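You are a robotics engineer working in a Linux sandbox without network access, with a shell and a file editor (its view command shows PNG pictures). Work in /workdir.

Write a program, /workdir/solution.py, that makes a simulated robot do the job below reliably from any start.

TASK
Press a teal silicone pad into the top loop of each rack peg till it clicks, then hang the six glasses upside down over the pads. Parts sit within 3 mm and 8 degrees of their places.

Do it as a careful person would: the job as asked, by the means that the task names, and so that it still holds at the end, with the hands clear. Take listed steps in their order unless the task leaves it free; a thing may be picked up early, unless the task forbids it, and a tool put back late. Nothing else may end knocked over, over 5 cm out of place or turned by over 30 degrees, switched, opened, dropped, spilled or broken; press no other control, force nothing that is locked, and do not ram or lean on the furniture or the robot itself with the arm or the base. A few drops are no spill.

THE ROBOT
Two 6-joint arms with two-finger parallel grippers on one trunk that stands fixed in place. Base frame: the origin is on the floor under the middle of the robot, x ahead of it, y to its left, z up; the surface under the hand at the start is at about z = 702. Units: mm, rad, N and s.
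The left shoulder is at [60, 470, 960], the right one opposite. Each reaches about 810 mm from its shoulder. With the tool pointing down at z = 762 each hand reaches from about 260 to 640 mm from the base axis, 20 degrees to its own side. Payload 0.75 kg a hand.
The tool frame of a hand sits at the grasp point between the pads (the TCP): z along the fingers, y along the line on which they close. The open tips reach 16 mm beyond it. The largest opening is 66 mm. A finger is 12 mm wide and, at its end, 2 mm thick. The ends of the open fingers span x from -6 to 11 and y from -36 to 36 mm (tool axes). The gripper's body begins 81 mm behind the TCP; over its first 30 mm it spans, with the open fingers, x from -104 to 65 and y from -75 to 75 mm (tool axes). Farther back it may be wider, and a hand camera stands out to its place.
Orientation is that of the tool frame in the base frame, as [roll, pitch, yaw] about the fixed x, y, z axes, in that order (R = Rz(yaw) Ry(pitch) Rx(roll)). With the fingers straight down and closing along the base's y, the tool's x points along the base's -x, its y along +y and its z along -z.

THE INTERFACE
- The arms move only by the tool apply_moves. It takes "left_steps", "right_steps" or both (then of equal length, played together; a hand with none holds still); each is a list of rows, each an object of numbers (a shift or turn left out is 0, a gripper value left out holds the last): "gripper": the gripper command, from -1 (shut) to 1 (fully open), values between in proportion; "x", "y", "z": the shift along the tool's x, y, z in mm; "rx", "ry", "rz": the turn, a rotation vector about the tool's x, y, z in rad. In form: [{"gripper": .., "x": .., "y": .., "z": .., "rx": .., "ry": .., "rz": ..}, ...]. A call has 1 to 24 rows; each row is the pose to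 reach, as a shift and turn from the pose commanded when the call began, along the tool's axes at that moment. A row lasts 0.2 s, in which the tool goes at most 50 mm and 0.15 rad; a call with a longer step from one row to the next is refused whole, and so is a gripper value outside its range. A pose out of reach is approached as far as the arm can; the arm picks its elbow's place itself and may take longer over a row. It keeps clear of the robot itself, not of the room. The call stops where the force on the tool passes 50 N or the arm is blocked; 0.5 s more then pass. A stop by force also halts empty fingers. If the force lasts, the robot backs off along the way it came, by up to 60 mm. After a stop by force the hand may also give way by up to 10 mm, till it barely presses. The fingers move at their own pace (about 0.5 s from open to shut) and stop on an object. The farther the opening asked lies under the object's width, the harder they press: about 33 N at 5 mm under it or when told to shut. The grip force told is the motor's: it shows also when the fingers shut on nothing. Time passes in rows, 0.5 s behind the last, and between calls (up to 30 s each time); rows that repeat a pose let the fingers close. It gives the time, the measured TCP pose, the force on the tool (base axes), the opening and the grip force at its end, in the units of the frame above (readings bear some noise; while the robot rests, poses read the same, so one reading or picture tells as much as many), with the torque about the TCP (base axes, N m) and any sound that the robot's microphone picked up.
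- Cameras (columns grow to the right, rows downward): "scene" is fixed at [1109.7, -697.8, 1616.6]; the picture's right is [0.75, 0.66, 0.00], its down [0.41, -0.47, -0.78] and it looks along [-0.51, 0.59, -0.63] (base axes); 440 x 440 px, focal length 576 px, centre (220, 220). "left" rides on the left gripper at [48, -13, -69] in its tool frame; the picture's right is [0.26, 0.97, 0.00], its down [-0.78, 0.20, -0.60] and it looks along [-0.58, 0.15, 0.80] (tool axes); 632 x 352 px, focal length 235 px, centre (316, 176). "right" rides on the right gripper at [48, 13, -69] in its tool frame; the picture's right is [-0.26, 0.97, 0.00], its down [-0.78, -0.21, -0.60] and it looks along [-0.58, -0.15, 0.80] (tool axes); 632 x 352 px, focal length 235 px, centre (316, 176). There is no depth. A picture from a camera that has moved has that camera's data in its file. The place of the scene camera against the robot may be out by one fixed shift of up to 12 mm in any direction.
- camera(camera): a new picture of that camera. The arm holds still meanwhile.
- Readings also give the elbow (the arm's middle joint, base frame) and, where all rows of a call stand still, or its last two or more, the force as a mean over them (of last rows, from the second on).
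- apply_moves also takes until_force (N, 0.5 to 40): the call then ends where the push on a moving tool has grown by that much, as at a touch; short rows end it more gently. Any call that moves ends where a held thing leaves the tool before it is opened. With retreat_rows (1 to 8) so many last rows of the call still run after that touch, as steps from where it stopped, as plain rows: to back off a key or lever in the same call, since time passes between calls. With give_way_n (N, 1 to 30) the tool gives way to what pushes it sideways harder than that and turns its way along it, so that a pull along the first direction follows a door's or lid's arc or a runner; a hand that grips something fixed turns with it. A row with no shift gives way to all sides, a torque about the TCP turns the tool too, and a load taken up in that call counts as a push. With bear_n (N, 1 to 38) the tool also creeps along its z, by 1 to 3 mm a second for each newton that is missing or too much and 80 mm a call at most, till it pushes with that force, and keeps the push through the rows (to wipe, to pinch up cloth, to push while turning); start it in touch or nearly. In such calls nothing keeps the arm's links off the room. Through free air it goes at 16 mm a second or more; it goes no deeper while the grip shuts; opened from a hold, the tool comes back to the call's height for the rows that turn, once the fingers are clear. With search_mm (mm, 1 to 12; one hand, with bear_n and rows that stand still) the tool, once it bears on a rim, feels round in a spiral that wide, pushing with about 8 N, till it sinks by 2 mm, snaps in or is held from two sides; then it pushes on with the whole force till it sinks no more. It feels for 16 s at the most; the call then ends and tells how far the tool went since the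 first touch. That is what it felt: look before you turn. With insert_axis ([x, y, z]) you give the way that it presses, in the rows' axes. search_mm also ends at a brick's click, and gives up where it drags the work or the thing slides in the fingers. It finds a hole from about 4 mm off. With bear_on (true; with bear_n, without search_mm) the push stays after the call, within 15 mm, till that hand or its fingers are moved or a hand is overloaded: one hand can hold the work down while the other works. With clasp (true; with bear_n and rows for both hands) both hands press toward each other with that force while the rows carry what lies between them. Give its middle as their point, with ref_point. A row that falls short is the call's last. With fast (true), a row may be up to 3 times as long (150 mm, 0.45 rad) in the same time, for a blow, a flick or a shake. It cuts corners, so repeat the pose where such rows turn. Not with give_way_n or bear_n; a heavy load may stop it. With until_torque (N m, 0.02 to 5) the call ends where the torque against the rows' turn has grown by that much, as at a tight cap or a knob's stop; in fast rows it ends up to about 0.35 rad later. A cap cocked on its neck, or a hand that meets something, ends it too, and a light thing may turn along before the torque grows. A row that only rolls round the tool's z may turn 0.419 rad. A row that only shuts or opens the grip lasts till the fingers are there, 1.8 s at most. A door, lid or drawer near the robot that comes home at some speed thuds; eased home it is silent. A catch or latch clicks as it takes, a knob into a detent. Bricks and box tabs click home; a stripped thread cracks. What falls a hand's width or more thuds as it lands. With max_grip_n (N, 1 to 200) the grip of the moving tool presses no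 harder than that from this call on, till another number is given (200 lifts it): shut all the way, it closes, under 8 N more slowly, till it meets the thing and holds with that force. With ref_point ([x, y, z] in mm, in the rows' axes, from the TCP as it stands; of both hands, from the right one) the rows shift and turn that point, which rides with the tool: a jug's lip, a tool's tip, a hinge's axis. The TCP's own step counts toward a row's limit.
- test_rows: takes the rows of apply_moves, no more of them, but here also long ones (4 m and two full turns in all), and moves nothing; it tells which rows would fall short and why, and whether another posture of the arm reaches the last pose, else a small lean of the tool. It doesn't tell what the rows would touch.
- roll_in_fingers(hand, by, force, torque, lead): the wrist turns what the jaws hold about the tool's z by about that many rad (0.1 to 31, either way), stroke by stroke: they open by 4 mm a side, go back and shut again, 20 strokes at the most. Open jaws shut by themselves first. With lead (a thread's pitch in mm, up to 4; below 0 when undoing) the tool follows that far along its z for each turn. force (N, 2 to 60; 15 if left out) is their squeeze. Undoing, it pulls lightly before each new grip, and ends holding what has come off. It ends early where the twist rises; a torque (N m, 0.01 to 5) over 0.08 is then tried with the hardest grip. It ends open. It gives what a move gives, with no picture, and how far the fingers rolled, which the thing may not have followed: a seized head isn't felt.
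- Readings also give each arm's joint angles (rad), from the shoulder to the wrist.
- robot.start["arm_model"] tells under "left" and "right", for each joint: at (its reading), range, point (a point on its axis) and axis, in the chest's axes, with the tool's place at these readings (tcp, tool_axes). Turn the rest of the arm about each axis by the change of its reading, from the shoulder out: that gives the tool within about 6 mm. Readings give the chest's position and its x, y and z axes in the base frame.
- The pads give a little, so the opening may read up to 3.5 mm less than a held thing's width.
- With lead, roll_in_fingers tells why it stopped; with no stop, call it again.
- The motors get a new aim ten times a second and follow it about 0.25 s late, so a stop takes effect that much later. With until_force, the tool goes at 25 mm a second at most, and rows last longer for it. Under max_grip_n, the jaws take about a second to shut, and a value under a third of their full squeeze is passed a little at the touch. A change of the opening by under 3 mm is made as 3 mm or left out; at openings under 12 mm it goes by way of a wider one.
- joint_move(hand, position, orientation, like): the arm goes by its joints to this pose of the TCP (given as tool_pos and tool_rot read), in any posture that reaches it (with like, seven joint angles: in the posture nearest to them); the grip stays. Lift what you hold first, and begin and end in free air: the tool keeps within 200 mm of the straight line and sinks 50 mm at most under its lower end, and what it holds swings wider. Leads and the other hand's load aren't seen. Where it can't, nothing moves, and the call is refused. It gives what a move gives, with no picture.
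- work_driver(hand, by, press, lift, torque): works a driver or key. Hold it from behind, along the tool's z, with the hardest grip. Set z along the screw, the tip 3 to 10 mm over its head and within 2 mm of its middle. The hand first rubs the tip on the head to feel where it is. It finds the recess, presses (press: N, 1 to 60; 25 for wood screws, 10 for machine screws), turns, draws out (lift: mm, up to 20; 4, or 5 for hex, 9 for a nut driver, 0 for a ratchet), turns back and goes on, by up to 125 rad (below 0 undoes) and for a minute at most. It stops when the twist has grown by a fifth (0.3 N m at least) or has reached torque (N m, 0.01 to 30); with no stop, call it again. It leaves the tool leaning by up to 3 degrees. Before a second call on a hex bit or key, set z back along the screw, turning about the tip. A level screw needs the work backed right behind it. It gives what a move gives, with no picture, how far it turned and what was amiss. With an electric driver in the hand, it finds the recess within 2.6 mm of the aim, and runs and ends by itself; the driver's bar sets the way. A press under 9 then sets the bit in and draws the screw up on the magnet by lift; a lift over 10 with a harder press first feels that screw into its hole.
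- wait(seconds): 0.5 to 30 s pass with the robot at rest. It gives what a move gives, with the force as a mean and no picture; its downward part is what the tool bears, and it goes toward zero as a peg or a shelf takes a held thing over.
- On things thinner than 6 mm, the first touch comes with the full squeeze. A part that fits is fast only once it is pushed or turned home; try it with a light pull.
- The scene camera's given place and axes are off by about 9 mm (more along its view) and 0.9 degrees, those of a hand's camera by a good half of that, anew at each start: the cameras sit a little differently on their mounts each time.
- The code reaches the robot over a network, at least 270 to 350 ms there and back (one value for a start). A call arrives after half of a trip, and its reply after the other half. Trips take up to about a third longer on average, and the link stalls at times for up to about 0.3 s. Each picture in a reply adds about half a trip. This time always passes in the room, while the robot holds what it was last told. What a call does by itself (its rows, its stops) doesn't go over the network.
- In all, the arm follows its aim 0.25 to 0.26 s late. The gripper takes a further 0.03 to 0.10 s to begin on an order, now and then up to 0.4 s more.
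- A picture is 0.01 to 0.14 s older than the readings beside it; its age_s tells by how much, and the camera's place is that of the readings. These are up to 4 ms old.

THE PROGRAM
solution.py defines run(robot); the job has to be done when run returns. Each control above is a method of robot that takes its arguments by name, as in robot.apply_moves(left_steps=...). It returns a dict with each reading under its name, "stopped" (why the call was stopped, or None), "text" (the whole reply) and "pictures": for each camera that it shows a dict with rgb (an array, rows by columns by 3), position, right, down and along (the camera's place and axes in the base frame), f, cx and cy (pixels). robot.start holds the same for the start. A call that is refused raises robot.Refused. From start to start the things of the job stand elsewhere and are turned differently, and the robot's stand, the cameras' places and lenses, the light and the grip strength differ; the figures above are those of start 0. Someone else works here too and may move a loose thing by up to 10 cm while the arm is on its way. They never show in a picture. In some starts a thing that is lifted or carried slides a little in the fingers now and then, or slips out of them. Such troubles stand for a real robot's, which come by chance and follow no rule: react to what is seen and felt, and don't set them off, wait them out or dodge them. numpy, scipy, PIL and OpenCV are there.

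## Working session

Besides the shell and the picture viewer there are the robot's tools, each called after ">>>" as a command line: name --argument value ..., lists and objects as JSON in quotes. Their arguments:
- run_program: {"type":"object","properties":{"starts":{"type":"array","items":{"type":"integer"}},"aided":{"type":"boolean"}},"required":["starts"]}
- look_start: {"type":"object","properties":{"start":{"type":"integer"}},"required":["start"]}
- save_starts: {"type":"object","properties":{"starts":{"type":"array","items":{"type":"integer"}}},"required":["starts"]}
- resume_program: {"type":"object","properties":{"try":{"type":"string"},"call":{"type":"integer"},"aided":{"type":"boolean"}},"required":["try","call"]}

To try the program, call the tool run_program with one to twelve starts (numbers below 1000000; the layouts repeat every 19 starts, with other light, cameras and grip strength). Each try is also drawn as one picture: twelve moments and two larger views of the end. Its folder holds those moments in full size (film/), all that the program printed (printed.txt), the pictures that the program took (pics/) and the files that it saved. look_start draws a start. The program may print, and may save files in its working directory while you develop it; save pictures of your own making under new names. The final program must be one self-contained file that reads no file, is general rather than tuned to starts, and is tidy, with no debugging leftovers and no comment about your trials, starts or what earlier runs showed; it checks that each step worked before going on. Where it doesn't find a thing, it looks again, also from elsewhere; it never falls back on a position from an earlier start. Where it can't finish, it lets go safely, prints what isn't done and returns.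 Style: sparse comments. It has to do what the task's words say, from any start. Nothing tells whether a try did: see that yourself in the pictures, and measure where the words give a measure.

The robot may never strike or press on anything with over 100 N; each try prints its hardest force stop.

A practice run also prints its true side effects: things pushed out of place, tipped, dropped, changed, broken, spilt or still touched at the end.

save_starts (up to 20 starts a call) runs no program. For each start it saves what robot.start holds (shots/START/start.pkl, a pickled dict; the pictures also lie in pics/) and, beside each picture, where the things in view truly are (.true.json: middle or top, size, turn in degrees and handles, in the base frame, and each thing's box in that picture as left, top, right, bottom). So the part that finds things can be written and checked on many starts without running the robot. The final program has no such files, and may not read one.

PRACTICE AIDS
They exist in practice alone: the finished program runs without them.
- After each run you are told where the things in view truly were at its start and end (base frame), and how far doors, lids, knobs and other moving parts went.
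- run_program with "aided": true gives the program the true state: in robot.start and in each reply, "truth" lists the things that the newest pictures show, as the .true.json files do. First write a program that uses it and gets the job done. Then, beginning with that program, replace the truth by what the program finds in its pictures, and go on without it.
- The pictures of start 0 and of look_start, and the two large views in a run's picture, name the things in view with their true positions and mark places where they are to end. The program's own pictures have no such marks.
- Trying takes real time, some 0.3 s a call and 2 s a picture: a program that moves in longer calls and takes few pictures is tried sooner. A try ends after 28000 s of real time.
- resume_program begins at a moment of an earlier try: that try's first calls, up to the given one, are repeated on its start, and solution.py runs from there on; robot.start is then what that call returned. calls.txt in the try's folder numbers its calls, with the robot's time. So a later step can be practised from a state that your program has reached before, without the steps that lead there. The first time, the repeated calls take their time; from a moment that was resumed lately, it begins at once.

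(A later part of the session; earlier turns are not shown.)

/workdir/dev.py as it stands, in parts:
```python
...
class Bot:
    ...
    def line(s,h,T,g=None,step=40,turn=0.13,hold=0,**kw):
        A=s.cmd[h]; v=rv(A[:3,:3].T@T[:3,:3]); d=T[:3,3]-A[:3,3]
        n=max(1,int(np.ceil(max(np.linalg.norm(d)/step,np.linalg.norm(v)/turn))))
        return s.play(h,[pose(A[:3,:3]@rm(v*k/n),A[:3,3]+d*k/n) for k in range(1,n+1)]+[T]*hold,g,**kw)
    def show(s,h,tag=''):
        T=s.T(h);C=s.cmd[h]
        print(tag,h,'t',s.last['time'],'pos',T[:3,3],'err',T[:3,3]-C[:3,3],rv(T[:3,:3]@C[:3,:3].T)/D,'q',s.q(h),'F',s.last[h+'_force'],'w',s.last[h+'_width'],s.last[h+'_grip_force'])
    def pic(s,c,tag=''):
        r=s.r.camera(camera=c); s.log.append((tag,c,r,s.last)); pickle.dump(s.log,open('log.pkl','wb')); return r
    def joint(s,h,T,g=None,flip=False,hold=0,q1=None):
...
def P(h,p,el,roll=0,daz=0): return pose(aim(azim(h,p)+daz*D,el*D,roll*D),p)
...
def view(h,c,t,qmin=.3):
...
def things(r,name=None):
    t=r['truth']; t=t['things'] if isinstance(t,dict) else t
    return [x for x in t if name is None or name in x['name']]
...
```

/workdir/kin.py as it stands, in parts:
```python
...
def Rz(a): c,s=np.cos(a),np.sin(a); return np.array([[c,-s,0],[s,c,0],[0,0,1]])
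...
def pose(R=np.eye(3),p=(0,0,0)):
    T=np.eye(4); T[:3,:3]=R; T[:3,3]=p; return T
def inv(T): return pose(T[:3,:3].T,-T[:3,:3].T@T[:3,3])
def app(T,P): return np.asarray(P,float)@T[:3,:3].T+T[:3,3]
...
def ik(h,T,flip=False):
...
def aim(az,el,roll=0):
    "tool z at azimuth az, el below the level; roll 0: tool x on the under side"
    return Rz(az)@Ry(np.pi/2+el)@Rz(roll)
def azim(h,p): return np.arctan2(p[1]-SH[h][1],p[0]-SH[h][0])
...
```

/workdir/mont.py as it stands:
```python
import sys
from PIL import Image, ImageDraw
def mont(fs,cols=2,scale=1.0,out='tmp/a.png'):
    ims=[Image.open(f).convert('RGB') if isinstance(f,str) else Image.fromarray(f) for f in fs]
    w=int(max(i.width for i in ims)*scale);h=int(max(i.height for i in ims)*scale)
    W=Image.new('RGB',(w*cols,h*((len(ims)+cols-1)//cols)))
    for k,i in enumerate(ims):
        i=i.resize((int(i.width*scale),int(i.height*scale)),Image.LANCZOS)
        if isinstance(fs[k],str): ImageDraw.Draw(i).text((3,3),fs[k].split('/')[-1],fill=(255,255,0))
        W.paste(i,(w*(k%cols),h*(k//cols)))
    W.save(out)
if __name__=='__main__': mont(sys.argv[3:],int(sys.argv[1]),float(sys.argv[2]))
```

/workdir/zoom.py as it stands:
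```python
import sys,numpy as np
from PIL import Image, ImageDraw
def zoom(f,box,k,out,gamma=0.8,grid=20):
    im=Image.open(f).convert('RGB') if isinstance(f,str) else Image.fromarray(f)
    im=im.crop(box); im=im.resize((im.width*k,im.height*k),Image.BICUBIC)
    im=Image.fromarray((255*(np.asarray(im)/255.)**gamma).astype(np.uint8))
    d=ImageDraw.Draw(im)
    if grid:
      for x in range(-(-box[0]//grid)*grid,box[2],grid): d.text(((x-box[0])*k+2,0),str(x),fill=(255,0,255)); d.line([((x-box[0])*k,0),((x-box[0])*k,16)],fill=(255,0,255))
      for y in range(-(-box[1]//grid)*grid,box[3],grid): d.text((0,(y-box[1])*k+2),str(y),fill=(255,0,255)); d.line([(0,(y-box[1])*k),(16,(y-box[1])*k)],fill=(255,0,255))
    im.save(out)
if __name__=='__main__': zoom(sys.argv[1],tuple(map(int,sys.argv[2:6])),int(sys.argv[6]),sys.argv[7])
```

>>> run_program --starts '[1]' --aided true

```text
start 1: the program ran to its end; ended at 78 s after 80 calls; force stops 0; side effects: none; picture: runs/010_start1/film.png
truly, at the start (base frame, mm): embossed glass middle [371.0, 392.0, 764.0], turned 136.0 degrees; embossed glass middle [561.0, 312.0, 764.0], turned 93.0 degrees; embossed glass middle [418.0, 177.0, 764.0], turned 144.0 degrees; embossed glass middle [552.0, 142.0, 764.0], turned 24.0 degrees; embossed glass middle [695.0, 306.0, 764.0], turned 107.0 degrees; embossed glass middle [699.0, 152.0, 764.0], turned 84.0 degrees; silicone pad middle [366.0, -76.0, 720.0], turned -110.0 degrees; silicone pad middle [368.0, -395.0, 720.0], turned 88.0 degrees; silicone pad middle [212.0, -242.0, 720.0], turned -22.0 degrees; silicone pad middle [454.0, -246.0, 720.0], turned 103.0 degrees; silicone pad middle [386.0, -332.0, 720.0], turned -69.0 degrees; silicone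 pad middle [396.0, -205.0, 720.0], turned -6.0 degrees; glass rack middle [546.0, -65.0, 826.0], turned -91.0 degrees; drip tray middle [546.0, -65.0, 720.0], turned -91.0 degrees; folded paper middle [516.0, -364.0, 717.0], its own corners [[521.0, -301.0, 725.0], [505.0, -426.0, 712.0], [512.0, -427.0, 712.0], [526.0, -301.0, 725.0]], 100% lying open; folded paper middle [618.0, -305.0, 719.0], its own corners [[554.0, -357.0, 720.0], [652.0, -313.0, 712.0], [620.0, -271.0, 712.0], [551.0, -353.0, 720.0]], 100% lying open
truly, at the end (base frame, mm): embossed glass middle [371.0, 392.0, 764.0], turned 136.0 degrees; embossed glass middle [561.0, 312.0, 764.0], turned 93.0 degrees; embossed glass middle [418.0, 177.0, 764.0], turned 144.0 degrees; embossed glass middle [552.0, 142.0, 764.0], turned 24.0 degrees; embossed glass middle [695.0, 306.0, 764.0], turned 107.0 degrees; embossed glass middle [699.0, 152.0, 764.0], turned 84.0 degrees; silicone pad middle [366.0, -76.0, 720.0], turned -110.0 degrees; silicone pad middle [484.0, -162.0, 882.0], turned 87.0 degrees; silicone pad middle [212.0, -242.0, 720.0], turned -22.0 degrees; silicone pad middle [454.0, -246.0, 720.0], turned 103.0 degrees; silicone pad middle [541.0, -122.0, 723.0], turned 1.0 degrees; silicone pad middle [396.0, -205.0, 720.0], turned -6.0 degrees; glass rack middle [550.0, -62.0, 826.0], turned -91.0 degrees; drip tray middle [549.0, -63.0, 720.0], turned -91.0 degrees; folded paper middle [516.0, -364.0, 717.0], its own corners [[521.0, -301.0, 725.0], [505.0, -426.0, 712.0], [512.0, -427.0, 712.0], [526.0, -301.0, 725.0]], 100% lying open; folded paper middle [618.0, -305.0, 719.0], its own corners [[554.0, -357.0, 720.0], [652.0, -313.0, 712.0], [620.0, -271.0, 712.0], [551.0, -353.0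, 720.0]], 100% lying open
.0] 2 [ 481.8 -161.4  921.2]
[480.0, -165.0, 901.0] 2 [ 481.6 -160.7  921.2]
[483.0, -164.0, 899.0] 2 [ 483.6 -159.   918.9]
[480.0, -166.0, 887.0] 2 [ 481.  -160.9  907.9]
{'name': 'silicone pad', 'centre': [478.0, -167.0, 889.0], 'size': [34.0, 34.0, 16.0], 'yaw': 87.0, 'tilt': 2, 'foot_top_z': [880.0, 898.0]}
0 [479.0, -166.0, 889.0] 2 [ 480.4 -161.3  908.7] 909.0 [-0.1, -0.9, 0.4] []
1 [480.0, -165.0, 889.0] 2 [ 481.2 -160.4  908.6] 906.0 [0.7, -1.0, 2.2] []
2 [480.0, -165.0, 886.0] 2 [ 481.5 -160.3  906.4] 903.0 [2.6, 0.5, 2.1] []
3 [481.0, -165.0, 885.0] 2 [ 481.9 -160.1  904.8] 900.0 [1.0, 0.1, 2.7] []
4 [481.0, -165.0, 883.0] 2 [ 482.1 -160.1  903. ] 897.0 [4.4, 2.7, 7.3] []
5 [481.0, -165.0, 883.0] 2 [ 482.5 -159.9  902.7] 894.0 [3.7, 2.8, 10.6] []
6 [481.0, -165.0, 883.0] 2 [ 482.5 -160.   902.6] 891.0 [3.9, 2.1, 12.3] []
7 [482.0, -164.0, 883.0] 2 [ 483.3 -159.7  902.7] 888.0 [0.4, -0.6, 13.2] []
8 [482.0, -163.0, 882.0] 1 [ 483.5 -159.1  902. ] 885.0 [3.0, 0.0, 15.0] []
9 [483.0, -163.0, 882.0] 0 [ 484.  -158.8  901.8] 882.0 [1.7, 0.4, 17.1] []
10 [483.0, -163.0, 882.0] 0 [ 484.4 -158.5  901.8] 879.0 [1.2, -1.2, 20.0] []
11 [484.0, -162.0, 882.0] 0 [ 484.9 -158.1  901.8] 876.0 [-1.0, -1.2, 21.0] []
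{'name': 'silicone pad', 'centre': [484.0, -162.0, 882.0], 'size': [34.0, 34.0, 16.0], 'yaw': 87.0, 'tilt': 0, 'foot_top_z': [874.0, 890.0]}
 right t 51.0 pos [ 388.2 -327.   740.6] err [2.2 5.  4.6] [ 0.778 -0.288 -0.204] q [0.405 0.503 2.08  0.023 0.55  0.387] F [-1.3, 1.3, 3.0] w 52.5 0.1
 right t 52.6 pos [ 388.  -326.8  740.4] err [2.  5.2 4.4] [ 0.893 -0.288 -0.204] q [0.405 0.503 2.08  0.024 0.55  0.386] F [-3.3, -0.4, 2.6] w 31.5 32.0
loop [482.465 -72.192 876.5  ]
[475.0, -78.0, 905.0] 2 [483.4 -73.3 926.8]
[477.0, -78.0, 907.0] 1 [480.6 -68.8 929.6]
[477.0, -77.0, 904.0] 1 [481.7 -68.1 928. ]
[479.0, -76.0, 899.0] 1 [483.2 -66.7 920.9]
[479.0, -75.0, 893.0] 2 [483.3 -66.5 915.2]
{'name': 'silicone pad', 'centre': [480.0, -75.0, 888.0], 'size': [34.0, 34.0, 16.0], 'yaw': -69.0, 'tilt': 2, 'foot_top_z': [879.0, 896.0]}
0 [480.0, -75.0, 887.0] 2 [483.6 -66.4 909. ] 898.0 [-0.9, -0.1, 1.3] []
1 [480.0, -75.0, 890.0] 2 [483.3 -66.7 910.9] 895.0 [-3.4, -2.4, 0.4] []
2 [480.0, -75.0, 887.0] 2 [485.5 -69.3 911.9] 892.0 [5.2, 5.1, 9.0] []
3 [482.0, -73.0, 887.0] 1 [487.1 -68.5 908.5] 889.0 [-1.5, -1.5, 0.9] []
{'name': 'silicone pad', 'centre': [484.0, -162.0, 882.0], 'size': [34.0, 34.0, 16.0], 'yaw': 87.0, 'tilt': 0, 'foot_top_z': [874.0, 890.0]}
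```

```bash
cd /workdir && python3 -c "
import pickle
L=pickle.load(open('runs/010_start1/log.pkl','rb'))
ks=set()
for i,(t,c,r,l) in enumerate(L):
    n=set(l.keys())-ks
    if n: print(i,n)
    ks|=set(l.keys())
print(L[15][3]['text'])
print(L[15][2]['text'][:600])
"; cat runs/010_start1/calls.txt | cut -c1-160 | sed -n 20,50p; ls runs/010_start1/pics | grep left.png
```

```text
0 {'truth', 'right_grip_force', 'left_grip_force', 'left_joint angles', 'left_tool_pos', 'pictures', 'left_tool_rot', 'right_joint angles', 'right_force', 'right_tool_pos', 'right_elbow', 'left_width', 'time', "right joints allow a turn about the tool's z of", 'chest position', 'right_width', 'text', 'right_torque', 'stopped', 'chest axes', 'left_elbow', 'right_tool_rot', 'left_torque', 'left_force'}
15 {'heard'}
23 {'right hand out of reach, approached as far as the arm can'}
time: 35.5
left_tool_pos: [417.6, -70.0, 952.9]
left_tool_rot: [-2.696, 0.815, 2.859]
left_force: [0.5, 0.0, 3.8]
left_torque: [0.15, 0.01, -0.01]
left_width: 66.0
left_grip_force: 0.0
left_joint angles: [1.025, 0.565, 0.0, 1.361, -0.387, 0.342, 0.852]
left_elbow: [169.9, 289.9, 1181.0]
right_tool_pos: [483.5, -159.1, 902.0]
right_tool_rot: [3.119, 0.019, 3.14]
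right_force: [3.0, 0.0, 15.0]
right_torque: [0.08, 0.3, 0.11]
right_width: 32.5
right_grip_force: 31.7
right_joint angles: [0.63, 0.637, 0.0, 1.148, 0.007, 1.326, 0.63]
right_elbow: [243.0, -336.0, 1166.1]
right joints allow a turn about the tool's z of: [2.269, -3.665]
chest position: [-0.2, -0.1, 960.1]
chest axes: [[1.0, 0.0, 0.0003], [0.0, 1.0, 0.0], [-0.0003, 0.0, 1.0]]
heard: snap
taken
20 23.5 s apply_moves
21 23.8 s camera
22 25.0 s apply_moves
23 25.4 s camera
24 26.5 s apply_moves
25 26.9 s camera
26 28.1 s apply_moves
27 28.4 s camera
28 29.6 s apply_moves
29 29.9 s camera
30 31.1 s apply_moves
31 31.4 s camera
32 32.5 s apply_moves
33 32.9 s camera
34 34.0 s apply_moves
35 34.3 s camera
36 35.5 s apply_moves
37 35.8 s camera
38 37.0 s apply_moves
39 37.3 s camera
40 38.5 s apply_moves
41 38.8 s camera
42 39.9 s apply_moves
43 40.2 s camera
44 40.7 s camera
45 43.3 s apply_moves
46 45.2 s apply_moves
47 45.5 s camera
48 46.0 s camera
49 47.5 s apply_moves
50 49.2 s apply_moves
000_left.png
022_left.png
051_left.png
056_left.png
077_left.png
087_left.png
092_left.png
```

```bash
cd /workdir && ls runs/010_start1/pics | grep right.png | tr '\n' ' '; python3 mont.py 2 1 runs/010_start1/pics/{022_left,056_left,021_right,050_right,055_right,091_right}.png
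```

```text
000_right.png 010_right.png 012_right.png 015_right.png 017_right.png 019_right.png 021_right.png 025_right.png 027_right.png 029_right.png 032_right.png 034_right.png 036_right.png 038_right.png 041_right.png 043_right.png 045_right.png 047_right.png 050_right.png 055_right.png 065_right.png 067_right.png 069_right.png 071_right.png 074_right.png 076_right.png 079_right.png 082_right.png 084_right.png 086_right.png 091_right.png 
```

View /workdir/tmp/a.png

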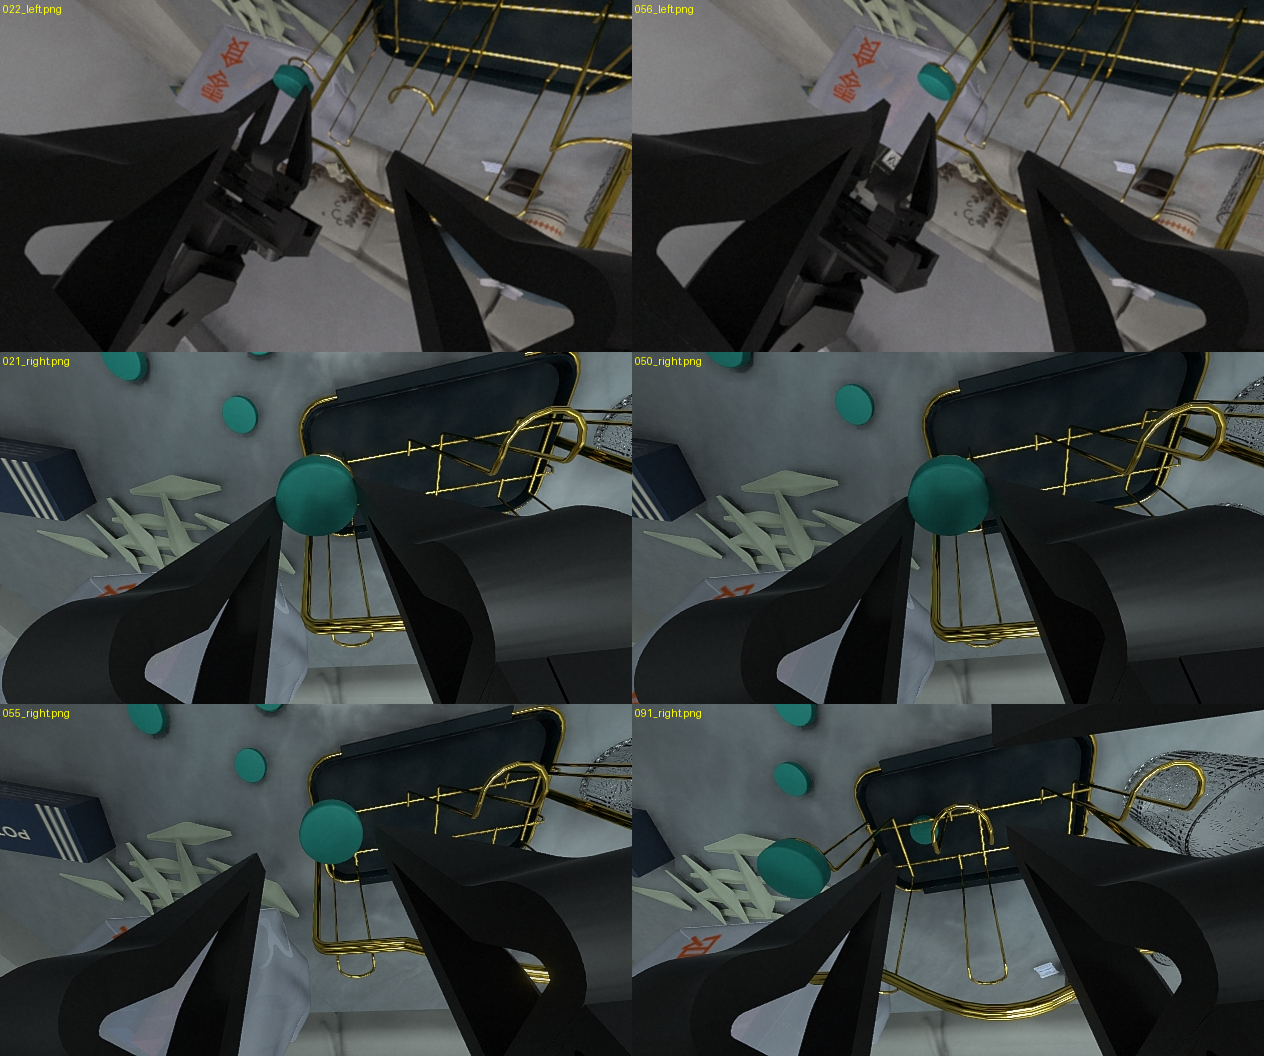

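```bash
cd /workdir && python3 zoom.py runs/005_start0/pics/057_right.png 200 0 480 260 4 tmp/a.png; cat runs/005_start0/printed.txt | tail -14 | cut -c1-250
```

```text
 left t 60.0 pos [439.5 264.5 799.7] err [ 3.247 -1.739  4.7  ] [-0.309 -0.615 -0.358] q [ 0.497  0.513  1.756  0.     0.862 -0.005] F [0.3, -0.4, 4.4] w 3.6 32.9
 left t 63.2 pos [431.  269.  887.4] err [ -5.253   2.761 -12.6  ] [ 1.088  1.56  -0.476] q [ 0.497  0.356  1.677 -0.003  1.143 -0.005] F [0.1, -0.4, -7.5] w 3.4 33.5
 left t 65.7 pos [ 331.3  101.6 1075.2] err [ 1.3  1.6 -4.8] [ 0.984  0.109 -0.015] q [ 0.939  0.38   0.995 -0.009  1.784 -0.003] F [-6.9, 8.2, -7.8] w 3.4 32.9
[{'name': 'embossed glass', 'centre': [302.0, 83.0, 1029.0], 'size': [83.0, 83.0, 104.0], 'yaw': -34.0, 'tilt': 3, 'foot_top_z': [975.0, 1084.0]}]
 right t 69.7 pos [ 310.1  -10.1 1030.8] err [-1.853  2.679 -4.199] [-0.636  0.247  0.799] q [ 0.761  0.265  1.897  1.775  0.963 -1.433] F [6.0, 6.2, -2.0] w 65.6 0.1
 right t 71.6 pos [319.2  12.8 994.2] err [ 1.583 -2.317  1.897] [-0.397 -0.773 -0.411] q [ 0.782  0.457  1.869  2.035  1.11  -1.398] F [-3.9, -5.1, 2.5] w 65.6 0.1
 left t 75.9 pos [ 333.6   98.2 1109.7] err [  3.6  -1.8 -10.3] [1.831 0.364 0.08 ] q [ 0.942  0.03   1.45  -0.014  1.169  0.   ] F [6.4, -8.4, 1.7] w 3.4 32.5
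[{'name': 'embossed glass', 'centre': [318.0, 61.0, 1068.0], 'size': [83.0, 83.0, 104.0], 'yaw': -32.0, 'tilt': 28, 'foot_top_z': [999.0, 1138.0]}]
 left t 78.4 pos [ 332.5   99.8 1109.3] err [  2.5  -0.2 -10.7] [1.903 0.563 0.349] q [ 0.942 -0.157  1.805 -0.021  0.656  0.012] F [5.7, -7.3, -0.4] w 3.4 33.5
[{'name': 'embossed glass', 'centre': [325.0, 51.0, 1077.0], 'size': [83.0, 83.0, 104.0], 'yaw': -26.0, 'tilt': 48, 'foot_top_z': [1004.0, 1151.0]}]
 left t 82.7 pos [ 331.8   99.6 1109.9] err [  1.8  -0.4 -10.1] [1.544 0.419 0.099] q [ 0.942 -0.161  1.81  -0.016  0.646 -1.564] F [5.1, -5.9, 0.3] w 3.4 32.9
[{'name': 'embossed glass', 'centre': [341.0, 93.0, 1052.0], 'size': [83.0, 83.0, 104.0], 'yaw': -131.0, 'tilt': 51, 'foot_top_z': [978.0, 1126.0]}]
 left t 89.9 pos [ 331.1  100.6 1108.4] err [  1.1   0.6 -11.6] [ 1.957  0.434 -0.033] q [ 0.942 -0.162  1.815 -0.016  0.648  1.574] F [3.7, -3.1, -2.5] w 3.4 33.0
[{'name': 'embossed glass', 'centre': [366.0, 52.0, 1105.0], 'size': [83.0, 83.0, 104.0], 'yaw': 50.0, 'tilt': 45, 'foot_top_z': [1031.0, 1180.0]}]
```

View /workdir/tmp/a.png

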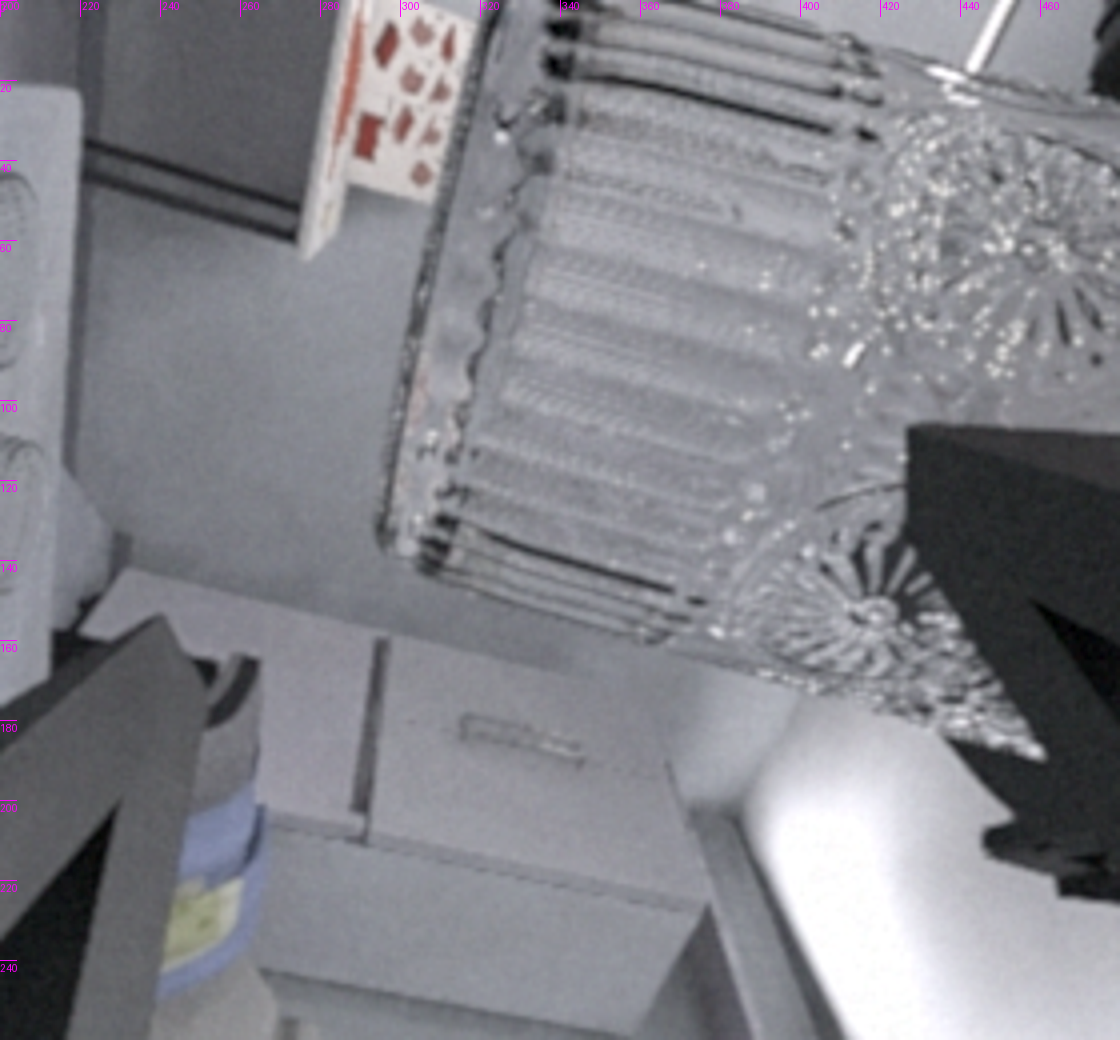

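```bash
cd /workdir && cat > t1.py <<'EOF'
from dev import *
for x in (250,330,400):
  for z in (1000,1100):
    for h,az,y in (('left',-90,50),('right',90,-50),('right',70,-50)):
        for ro in (90,-90):
            T=pose(aim(az*D,0,ro*D),(x,y,z)); print(x,z,h,az,ro,ik(h,T),T[:3,0])
EOF
python3 t1.py
```

```text
250 1000 left -90 90 [0.859 0.191 2.326 2.325 1.112 2.011] [ 1.  0. -0.]
250 1000 left -90 -90 [ 0.859  0.191  2.326  2.325  1.112 -1.13 ] [-1. -0. -0.]
250 1000 right 90 90 [ 0.859  0.191  2.326  2.325  1.112 -1.13 ] [-1.  0. -0.]
250 1000 right 90 -90 [0.859 0.191 2.326 2.325 1.112 2.011] [ 1. -0. -0.]
250 1000 right 70 90 [ 1.088  0.126  2.431  2.982  0.992 -1.483] [-0.94   0.342 -0.   ]
250 1000 right 70 -90 [1.088 0.126 2.431 2.982 0.992 1.659] [ 0.94  -0.342 -0.   ]
250 1100 left -90 90 [ 0.859 -0.067  2.214  2.134  0.883  2.359] [ 1.  0. -0.]
250 1100 left -90 -90 [ 0.859 -0.067  2.214  2.134  0.883 -0.782] [-1. -0. -0.]
250 1100 right 90 90 [ 0.859 -0.067  2.214  2.134  0.883 -0.782] [-1.  0. -0.]
250 1100 right 90 -90 [ 0.859 -0.067  2.214  2.134  0.883  2.359] [ 1. -0. -0.]
250 1100 right 70 90 [ 1.088 -0.156  2.312  2.903  0.598 -1.372] [-0.94   0.342 -0.   ]
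250 1100 right 70 -90 [ 1.088 -0.156  2.312  2.903  0.598  1.769] [ 0.94  -0.342 -0.   ]
330 1000 left -90 90 [0.684 0.321 2.103 2.122 1.142 2.166] [ 1.  0. -0.]
330 1000 left -90 -90 [ 0.684  0.321  2.103  2.122  1.142 -0.976] [-1. -0. -0.]
330 1000 right 90 90 [ 0.684  0.321  2.103  2.122  1.142 -0.976] [-1.  0. -0.]
330 1000 right 90 -90 [0.684 0.321 2.103 2.122 1.142 2.166] [ 1. -0. -0.]
330 1000 right 70 90 [ 0.856  0.229  2.262  2.693  0.97  -1.305] [-0.94   0.342 -0.   ]
330 1000 right 70 -90 [0.856 0.229 2.262 2.693 0.97  1.837] [ 0.94  -0.342 -0.   ]
330 1100 left -90 90 [0.684 0.103 2.001 1.964 0.995 2.491] [ 1.  0. -0.]
330 1100 left -90 -90 [ 0.684  0.103  2.001  1.964  0.995 -0.65 ] [-1. -0. -0.]
330 1100 right 90 90 [ 0.684  0.103  2.001  1.964  0.995 -0.65 ] [-1.  0. -0.]
330 1100 right 90 -90 [0.684 0.103 2.001 1.964 0.995 2.491] [ 1. -0. -0.]
330 1100 right 70 90 [ 0.856 -0.017  2.154  2.522  0.663 -1.058] [-0.94   0.342 -0.   ]
330 1100 right 70 -90 [ 0.856 -0.017  2.154  2.522  0.663  2.083] [ 0.94  -0.342 -0.   ]
400 1000 left -90 90 [0.575 0.453 1.864 1.985 1.16  2.308] [ 1.  0. -0.]
400 1000 left -90 -90 [ 0.575  0.453  1.864  1.985  1.16  -0.834] [-1. -0. -0.]
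400 1000 right 90 90 [ 0.575  0.453  1.864  1.985  1.16  -0.834] [-1.  0. -0.]
400 1000 right 90 -90 [0.575 0.453 1.864 1.985 1.16  2.308] [ 1. -0. -0.]
400 1000 right 70 90 [ 0.707  0.341  2.066  2.491  0.948 -1.153] [-0.94   0.342 -0.   ]
400 1000 right 70 -90 [0.707 0.341 2.066 2.491 0.948 1.988] [ 0.94  -0.342 -0.   ]
400 1100 left -90 90 [0.575 0.267 1.766 1.852 1.062 2.606] [ 1.  0. -0.]
400 1100 left -90 -90 [ 0.575  0.267  1.766  1.852  1.062 -0.535] [-1. -0. -0.]
400 1100 right 90 90 [ 0.575  0.267  1.766  1.852  1.062 -0.535] [-1.  0. -0.]
400 1100 right 90 -90 [0.575 0.267 1.766 1.852 1.062 2.606] [ 1. -0. -0.]
400 1100 right 70 90 [ 0.707  0.129  1.965  2.295  0.716 -0.865] [-0.94   0.342 -0.   ]
400 1100 right 70 -90 [0.707 0.129 1.965 2.295 0.716 2.277] [ 0.94  -0.342 -0.   ]
```

```bash
cd /workdir && cat >> dev.py <<'EOF'
def held(b,name,near,c='right'):
    r=b.pic(c); L=things(r,name)
    return min(L,key=lambda t:np.linalg.norm(np.subtract(t['centre'],near)))
def shift(T,d): return pose(T[:3,:3],T[:3,3]+d)
EOF
cat > solution.py <<'EOF'
import sys,os; sys.path.insert(0,'/workdir')
from dev import *
def run(robot):
    b=Bot(robot); h='left'
    b.joint('right',P('right',(330,-330,1000),90))
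    g=np.array([371,392,0]); a=azim(h,g); n=np.array([-np.sin(a),np.cos(a),0]); p=g-n*40
    b.joint(h,P(h,p+[0,0,900],90),g=0); b.pic(h)
    b.line(h,P(h,p+[0,0,803],90),step=15); b.show(h); b.pic(h)
    b.line(h,b.cmd[h],g=-1,hold=3); b.show(h); b.pic(h)
    b.line(h,P(h,p+[0,0,1000],90),step=25); b.pic(h)
    b.joint(h,pose(aim(-90*D,0,-90*D),(330,60,1120))); b.show(h); b.pic(h)
    h='right'
    t=held(b,'glass',(330,0,1080),'left'); c=np.array(t['centre']); print(t)
    R=aim(90*D,0,90*D)
    b.joint(h,pose(R,c+[0,-52-16-80,0])); b.show(h); b.pic(h)
    b.line(h,pose(R,c+[0,-52-16-40,0])); b.show(h); b.pic(h)
    b.line(h,pose(R,c+[0,-52-16-15,0])); b.show(h); b.pic(h); b.pic('left'); b.pic('scene')
EOF
```

```text
(no output)
```

>>> run_program --starts '[1]' --aided true

```text
start 1: the program ran to its end; ended at 25 s after 20 calls; force stops 0; side effects: glass is still touched; picture: runs/011_start1/film.png
truly, at the start (base frame, mm): embossed glass middle [371.0, 392.0, 764.0], turned 136.0 degrees; embossed glass middle [561.0, 312.0, 764.0], turned 93.0 degrees; embossed glass middle [418.0, 177.0, 764.0], turned 144.0 degrees; embossed glass middle [552.0, 142.0, 764.0], turned 24.0 degrees; embossed glass middle [695.0, 306.0, 764.0], turned 107.0 degrees; embossed glass middle [699.0, 152.0, 764.0], turned 84.0 degrees; silicone pad middle [366.0, -76.0, 720.0], turned -110.0 degrees; silicone pad middle [368.0, -395.0, 720.0], turned 88.0 degrees; silicone pad middle [212.0, -242.0, 720.0], turned -22.0 degrees; silicone pad middle [454.0, -246.0, 720.0], turned 103.0 degrees; silicone pad middle [386.0, -332.0, 720.0], turned -69.0 degrees; silicone pad middle [396.0, -205.0, 720.0], turned -6.0 degrees; glass rack middle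 [546.0, -65.0, 826.0], turned -91.0 degrees; drip tray middle [546.0, -65.0, 720.0], turned -91.0 degrees; folded paper middle [516.0, -364.0, 717.0], its own corners [[521.0, -301.0, 725.0], [505.0, -426.0, 712.0], [512.0, -427.0, 712.0], [526.0, -301.0, 725.0]], 100% lying open; folded paper middle [618.0, -305.0, 719.0], its own corners [[554.0, -357.0, 720.0], [652.0, -313.0, 712.0], [620.0, -271.0, 712.0], [551.0, -353.0, 720.0]], 100% lying open
truly, at the end (base frame, mm): embossed glass middle [332.0, 22.0, 1082.0], turned -179.0 degrees; embossed glass middle [561.0, 312.0, 764.0], turned 93.0 degrees; embossed glass middle [418.0, 177.0, 764.0], turned 144.0 degrees; embossed glass middle [552.0, 142.0, 764.0], turned 24.0 degrees; embossed glass middle [695.0, 306.0, 764.0], turned 107.0 degrees; embossed glass middle [699.0, 152.0, 764.0], turned 84.0 degrees; silicone pad middle [366.0, -76.0, 720.0], turned -110.0 degrees; silicone pad middle [368.0, -395.0, 720.0], turned 88.0 degrees; silicone pad middle [212.0, -242.0, 720.0], turned -22.0 degrees; silicone pad middle [454.0, -246.0, 720.0], turned 103.0 degrees; silicone pad middle [386.0, -332.0, 720.0], turned -69.0 degrees; silicone pad middle [396.0, -205.0, 720.0], turned -6.0 degrees; glass rack middle [546.0, -65.0, 826.0], turned -91.0 degrees; drip tray middle [546.0, -65.0, 720.0], turned -91.0 degrees
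truly, parts that move: left table drawer slides from 0 (shut) to 440 (open) mm: 0 at the start, 0 to 0 on the way, 0 at the end
 left t 6.5 pos [363.8 349.8 806.1] err [ 2.531 -3.402  3.1  ] [-0.686 -0.411  0.298] q [ 0.372  0.251  2.194  0.014  0.688 -0.005] F [0.9, 0.1, 3.1] w 33.0 0.1
 left t 8.8 pos [364.3 350.8 805.9] err [ 3.031 -2.402  2.9  ] [-0.793 -0.37   0.183] q [ 0.367  0.251  2.194  0.017  0.686 -0.014] F [0.7, 2.3, 6.8] w 3.1 31.9
 left t 15.8 pos [ 331.1   62.  1118.3] err [ 1.1  2.  -1.7] [ 0.698 -0.517 -0.203] q [ 0.654  0.051  1.988  1.89   0.993 -0.569] F [1.3, 1.0, 1.1] w 2.5 32.6
{'name': 'embossed glass', 'centre': [332.0, 21.0, 1082.0], 'size': [83.0, 83.0, 104.0], 'yaw': -179.0, 'tilt': 92, 'foot_top_z': [1023.0, 1141.0]}
 right t 20.4 pos [ 331.8 -128.1 1086.9] err [-0.2 -1.1  4.9] [ 0.219 -0.515  0.321] q [ 0.48   0.01   2.175  1.861  1.19  -0.681] F [1.2, -0.8, 2.7] w 66.0 0.1
 right t 22.0 pos [ 330.1  -89.4 1081.8] err [-1.9 -2.4 -0.2] [0.103 0.287 0.091] q [ 0.59   0.072  2.117  1.941  1.103 -0.702] F [-4.0, -4.6, 0.1] w 66.0 0.1
 right t 23.5 pos [ 330.   -64.8 1082.2] err [-2.  -2.8  0.2] [-0.012  0.286  0.091] q [ 0.649  0.11   2.061  1.974  1.051 -0.705] F [-4.2, -4.8, 1.0] w 66.0 0.1
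```

```bash
cd /workdir && python3 mont.py 2 1 $(ls runs/011_start1/pics/*.png | grep -v 000_ | grep -v scene | tail -8); tail -3 runs/011_start1/calls.txt
```

```text
18 23.9 s camera
19 24.4 s camera
20 24.8 s camera
```

View /workdir/tmp/a.png

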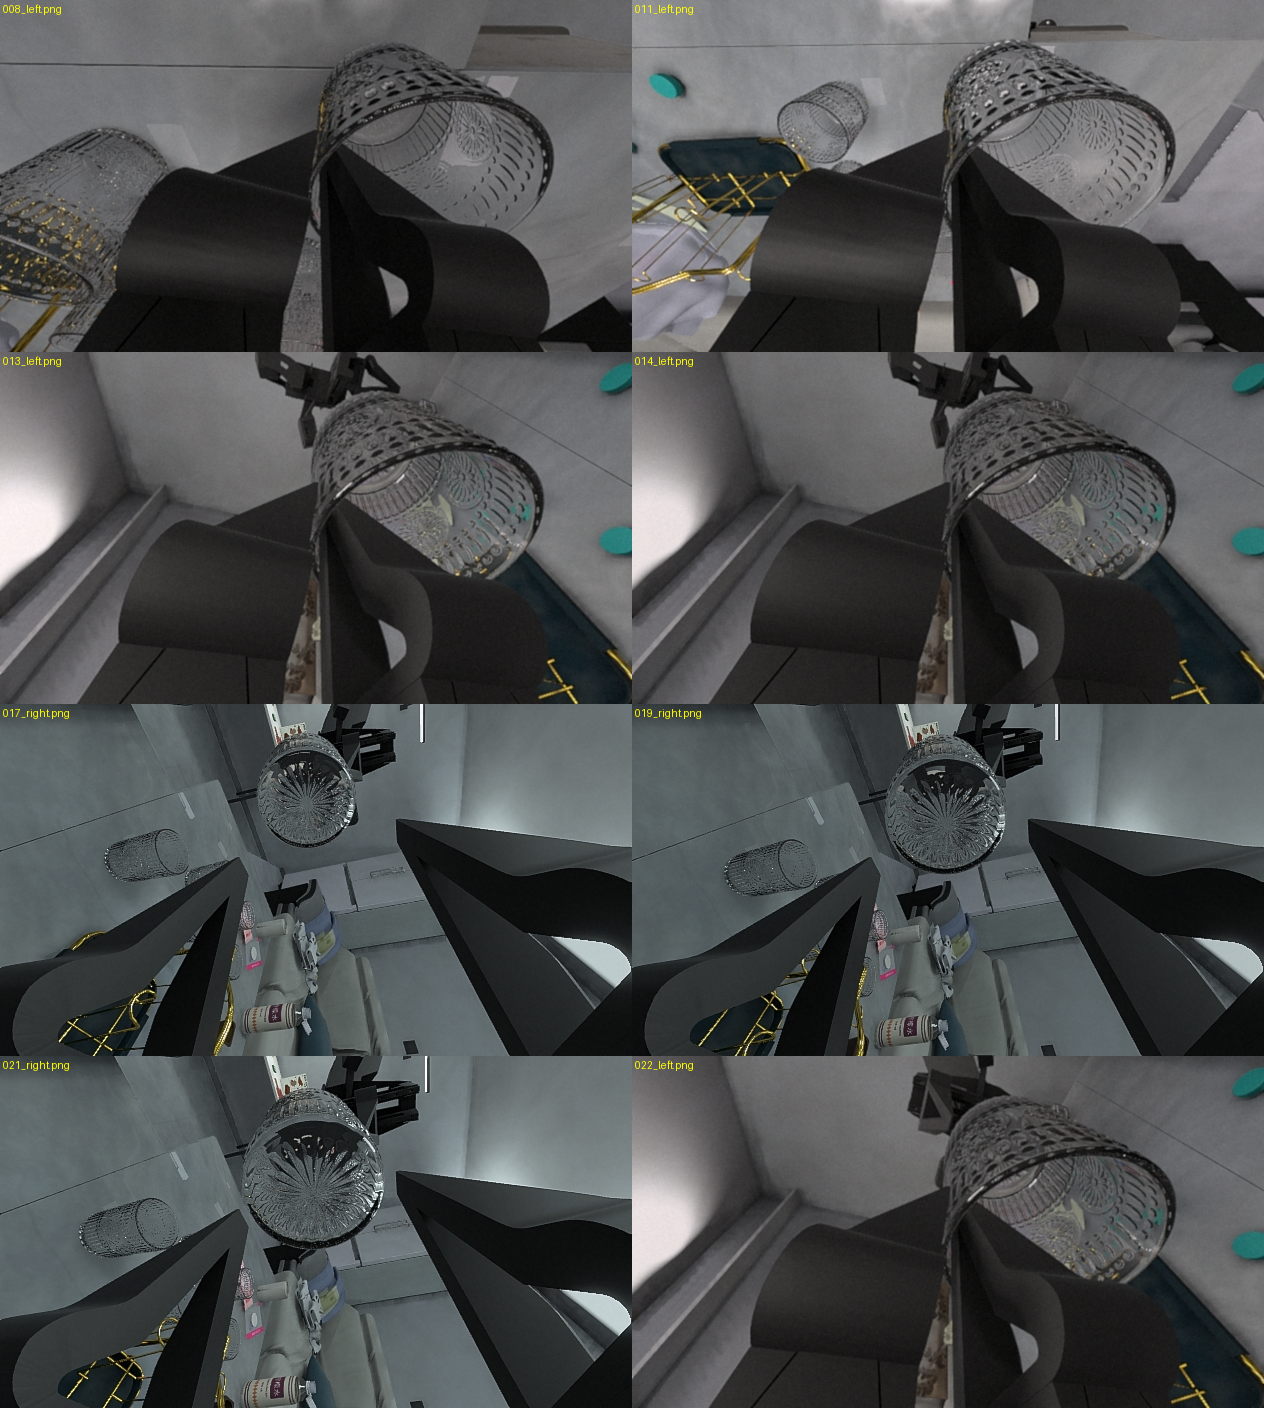

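```bash
cd /workdir && cat > solution.py <<'EOF'
import sys,os; sys.path.insert(0,'/workdir')
from dev import *
def run(robot):
    robot.start=robot.wait(seconds=.5)
    b=Bot(robot); h='right'; R=aim(90*D,0,90*D); c=np.array([332,21,1082.])
    b.cmd={'left':pose(aim(-90*D,0,-90*D),(330,60,1120)),'right':pose(R,c+[0,-83,0])}
    def rep(tag):
        t=held(b,'glass',c); print(tag,t['centre'],t['tilt'],b.T('left')[:3,3],b.T(h)[:3,3],b.last['right_force'],b.last['right_width'],b.last['right_grip_force'])
    for d in (-76,-72,-69,-66,-63,-60,-57,-54,-51):
        b.line(h,pose(R,c+[0,d,0])); rep(d)
    b.line(h,b.cmd[h],g=-1,hold=2); rep('shut')
EOF
```

```text
(no output)
```

>>> resume_program --try "011_start1" --call 20 --aided true

```text
start 1: the program ran to its end; ended at 42 s after 21 calls; force stops 0; side effects: glass is still touched; picture: runs/012_start1/film.png
truly, at the start (base frame, mm): embossed glass middle [371.0, 392.0, 764.0], turned 136.0 degrees; embossed glass middle [561.0, 312.0, 764.0], turned 93.0 degrees; embossed glass middle [418.0, 177.0, 764.0], turned 144.0 degrees; embossed glass middle [552.0, 142.0, 764.0], turned 24.0 degrees; embossed glass middle [695.0, 306.0, 764.0], turned 107.0 degrees; embossed glass middle [699.0, 152.0, 764.0], turned 84.0 degrees; silicone pad middle [366.0, -76.0, 720.0], turned -110.0 degrees; silicone pad middle [368.0, -395.0, 720.0], turned 88.0 degrees; silicone pad middle [212.0, -242.0, 720.0], turned -22.0 degrees; silicone pad middle [454.0, -246.0, 720.0], turned 103.0 degrees; silicone pad middle [386.0, -332.0, 720.0], turned -69.0 degrees; silicone pad middle [396.0, -205.0, 720.0], turned -6.0 degrees; glass rack middle [546.0, -65.0, 826.0], turned -91.0 degrees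; drip tray middle [546.0, -65.0, 720.0], turned -91.0 degrees; folded paper middle [516.0, -364.0, 717.0], its own corners [[521.0, -301.0, 725.0], [505.0, -426.0, 712.0], [512.0, -427.0, 712.0], [526.0, -301.0, 725.0]], 100% lying open; folded paper middle [618.0, -305.0, 719.0], its own corners [[554.0, -357.0, 720.0], [652.0, -313.0, 712.0], [620.0, -271.0, 712.0], [551.0, -353.0, 720.0]], 100% lying open
truly, at the end (base frame, mm): embossed glass middle [338.0, 26.0, 1081.0], turned -179.0 degrees; embossed glass middle [561.0, 312.0, 764.0], turned 93.0 degrees; embossed glass middle [418.0, 177.0, 764.0], turned 144.0 degrees; embossed glass middle [552.0, 142.0, 764.0], turned 24.0 degrees; embossed glass middle [695.0, 306.0, 764.0], turned 107.0 degrees; embossed glass middle [699.0, 152.0, 764.0], turned 84.0 degrees; silicone pad middle [366.0, -76.0, 720.0], turned -110.0 degrees; silicone pad middle [368.0, -395.0, 720.0], turned 88.0 degrees; silicone pad middle [212.0, -242.0, 720.0], turned -22.0 degrees; silicone pad middle [454.0, -246.0, 720.0], turned 103.0 degrees; silicone pad middle [386.0, -332.0, 720.0], turned -69.0 degrees; silicone pad middle [396.0, -205.0, 720.0], turned -6.0 degrees; glass rack middle [546.0, -65.0, 826.0], turned -91.0 degrees; drip tray middle [546.0, -65.0, 720.0], turned -91.0 degrees
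truly, parts that move: left table drawer slides from 0 (shut) to 440 (open) mm: 0 at the start, 0 to 0 on the way, 0 at the end
-76 [332.0, 22.0, 1082.0] 92 [ 331.6   61.5 1119. ] [ 332.   -58.2 1083.3] [-3.3, -5.0, 1.0] 66.0 0.0
-72 [332.0, 22.0, 1082.0] 92 [ 331.6   61.5 1118.9] [ 332.1  -54.4 1082.8] [-4.5, -4.9, 0.7] 66.0 0.2
-69 [332.0, 22.0, 1082.0] 92 [ 331.6   61.5 1118.9] [ 332.1  -51.3 1081.7] [-4.2, -5.4, 0.0] 66.0 0.0
-66 [332.0, 22.0, 1082.0] 92 [ 331.6   61.5 1118.9] [ 332.   -48.8 1081.5] [-4.5, -5.5, 0.5] 66.0 0.1
-63 [332.0, 22.0, 1082.0] 92 [ 331.7   61.5 1118.9] [ 333.5  -47.1 1080.9] [-3.9, -6.2, -0.4] 66.0 0.0
-60 [334.0, 23.0, 1082.0] 91 [ 333.2   62.4 1118.7] [ 335.3  -45.5 1079.9] [-4.8, -7.8, 0.9] 66.0 0.1
-57 [335.0, 23.0, 1081.0] 91 [ 333.6   62.9 1119. ] [ 336.5  -43.5 1079.1] [-5.0, -8.4, 0.5] 66.0 0.0
-54 [336.0, 24.0, 1081.0] 91 [ 335.1   63.7 1118.8] [ 338.4  -42.4 1078.9] [-5.0, -10.0, -0.5] 66.0 0.0
-51 [338.0, 26.0, 1081.0] 90 [ 336.6   64.7 1118.9] [ 340.2  -40.1 1077.9] [-4.4, -11.3, 0.7] 66.0 0.1
shut [338.0, 26.0, 1081.0] 90 [ 336.8   64.8 1119. ] [ 340.5  -39.7 1078. ] [-5.6, -10.6, 0.1] 65.3 29.6
```

```bash
cd /workdir && ls runs | tail -1; python3 mont.py 2 1 $(ls runs/012*/pics/*right.png | tail -8)
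```

```text
012_start1
```

View /workdir/tmp/a.png

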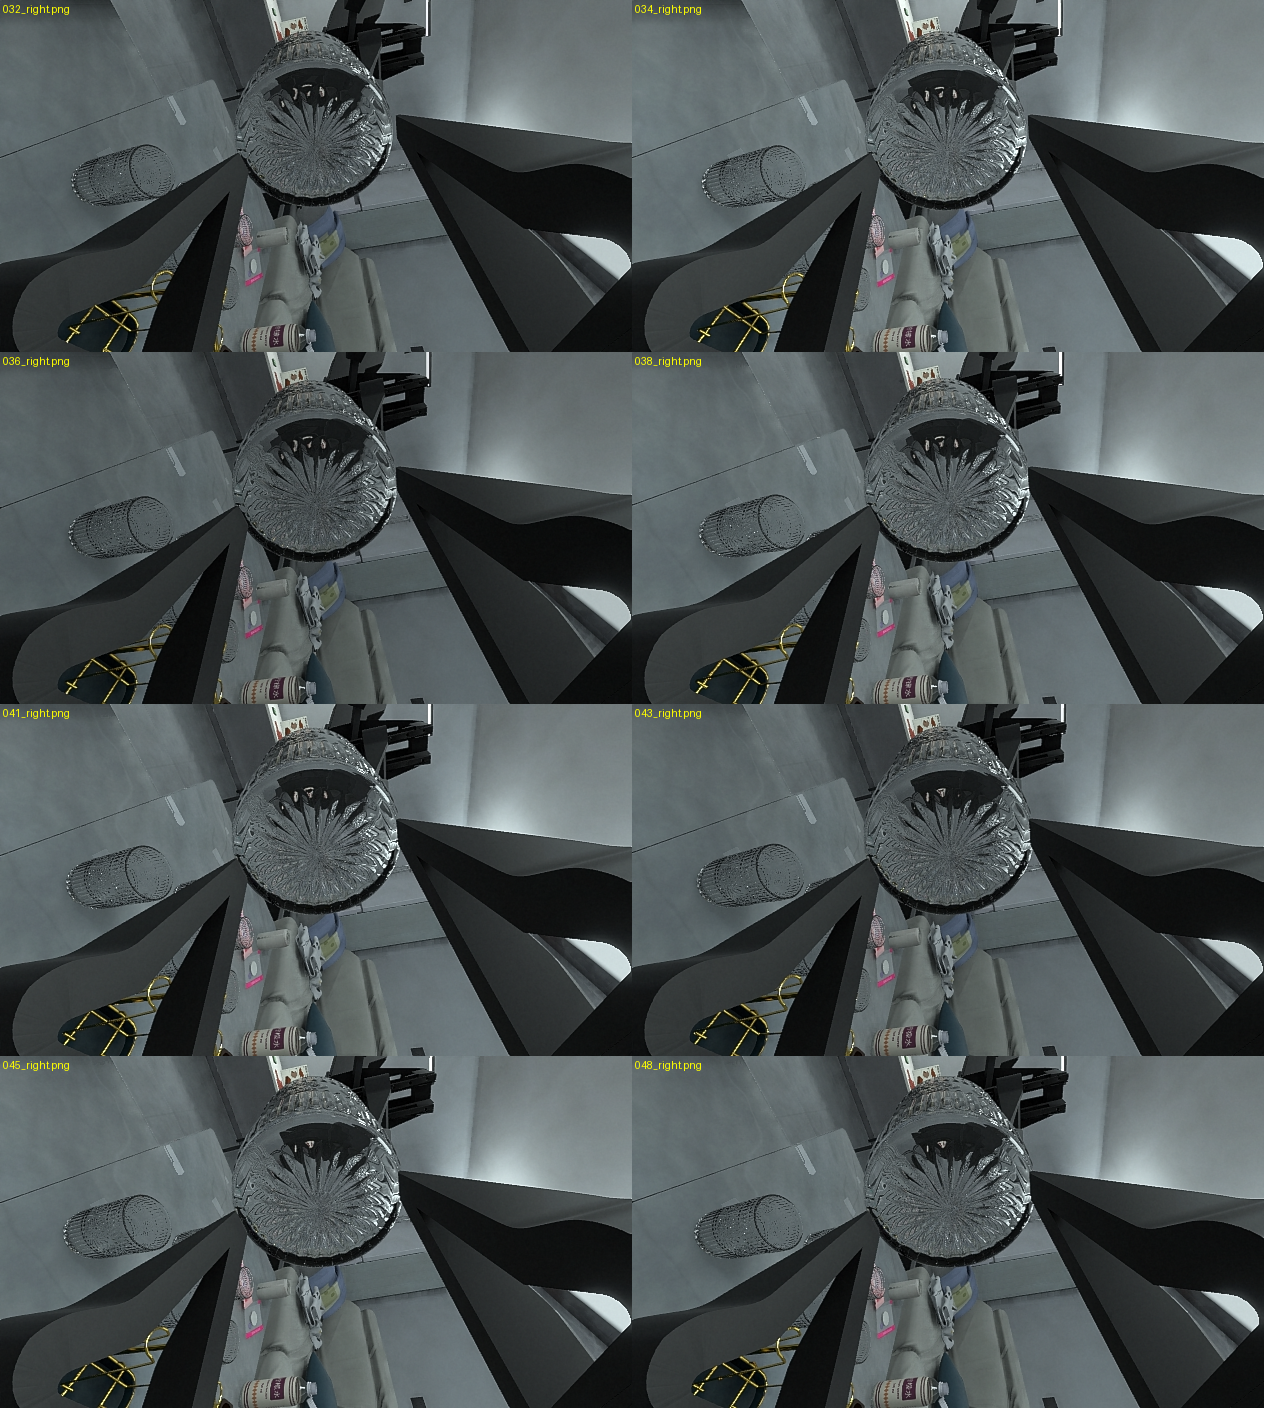

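```bash
cd /workdir && tail -2 runs/012_start1/calls.txt; cat > solution.py <<'EOF'
import sys,os; sys.path.insert(0,'/workdir')
from dev import *
def run(robot):
    robot.start=robot.wait(seconds=.5)
    b=Bot(robot); h='right'; R=aim(90*D,0,90*D); c=np.array([332,21,1082.])
    b.cmd={'left':pose(aim(-90*D,0,-90*D),(330,60,1120)),'right':pose(R,c+[0,-51,0])}
    def rep(tag):
        t=held(b,'glass',b.T(h)[:3,3]); print(tag,t['centre'],t['tilt'],app(inv(b.T(h)),t['centre']),b.T(h)[:3,3],b.last['right_force'],b.last['right_width'],b.last['right_grip_force'],b.last.get('heard'))
    rep(0)
    b.line('left',b.cmd['left'],g=-.3,hold=2); rep('open')
    b.line('left',shift(b.cmd['left'],[0,70,0])); rep('away')
    b.line(h,pose(aim(90*D,90*D,90*D)@Rz(-np.pi/2)@Rz(np.pi/2),(300,-110,1020))); rep('down')
    b.joint('left',view('left',(300,70,900),(300,-110,830))); b.pic('left')
    for z in (860,845,838,832,826,820):
        b.line(h,pose(b.cmd[h][:3,:3],(300,-130,z))); rep(z)
    b.pic('left')
    b.line(h,b.cmd[h],g=1,hold=2); rep('open')
    for z in (830,840,850,860):
        b.line(h,pose(b.cmd[h][:3,:3],(300,-130,z))); rep(z)
EOF
```

```text
40 41.3 s apply_moves
41 41.6 s camera
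```

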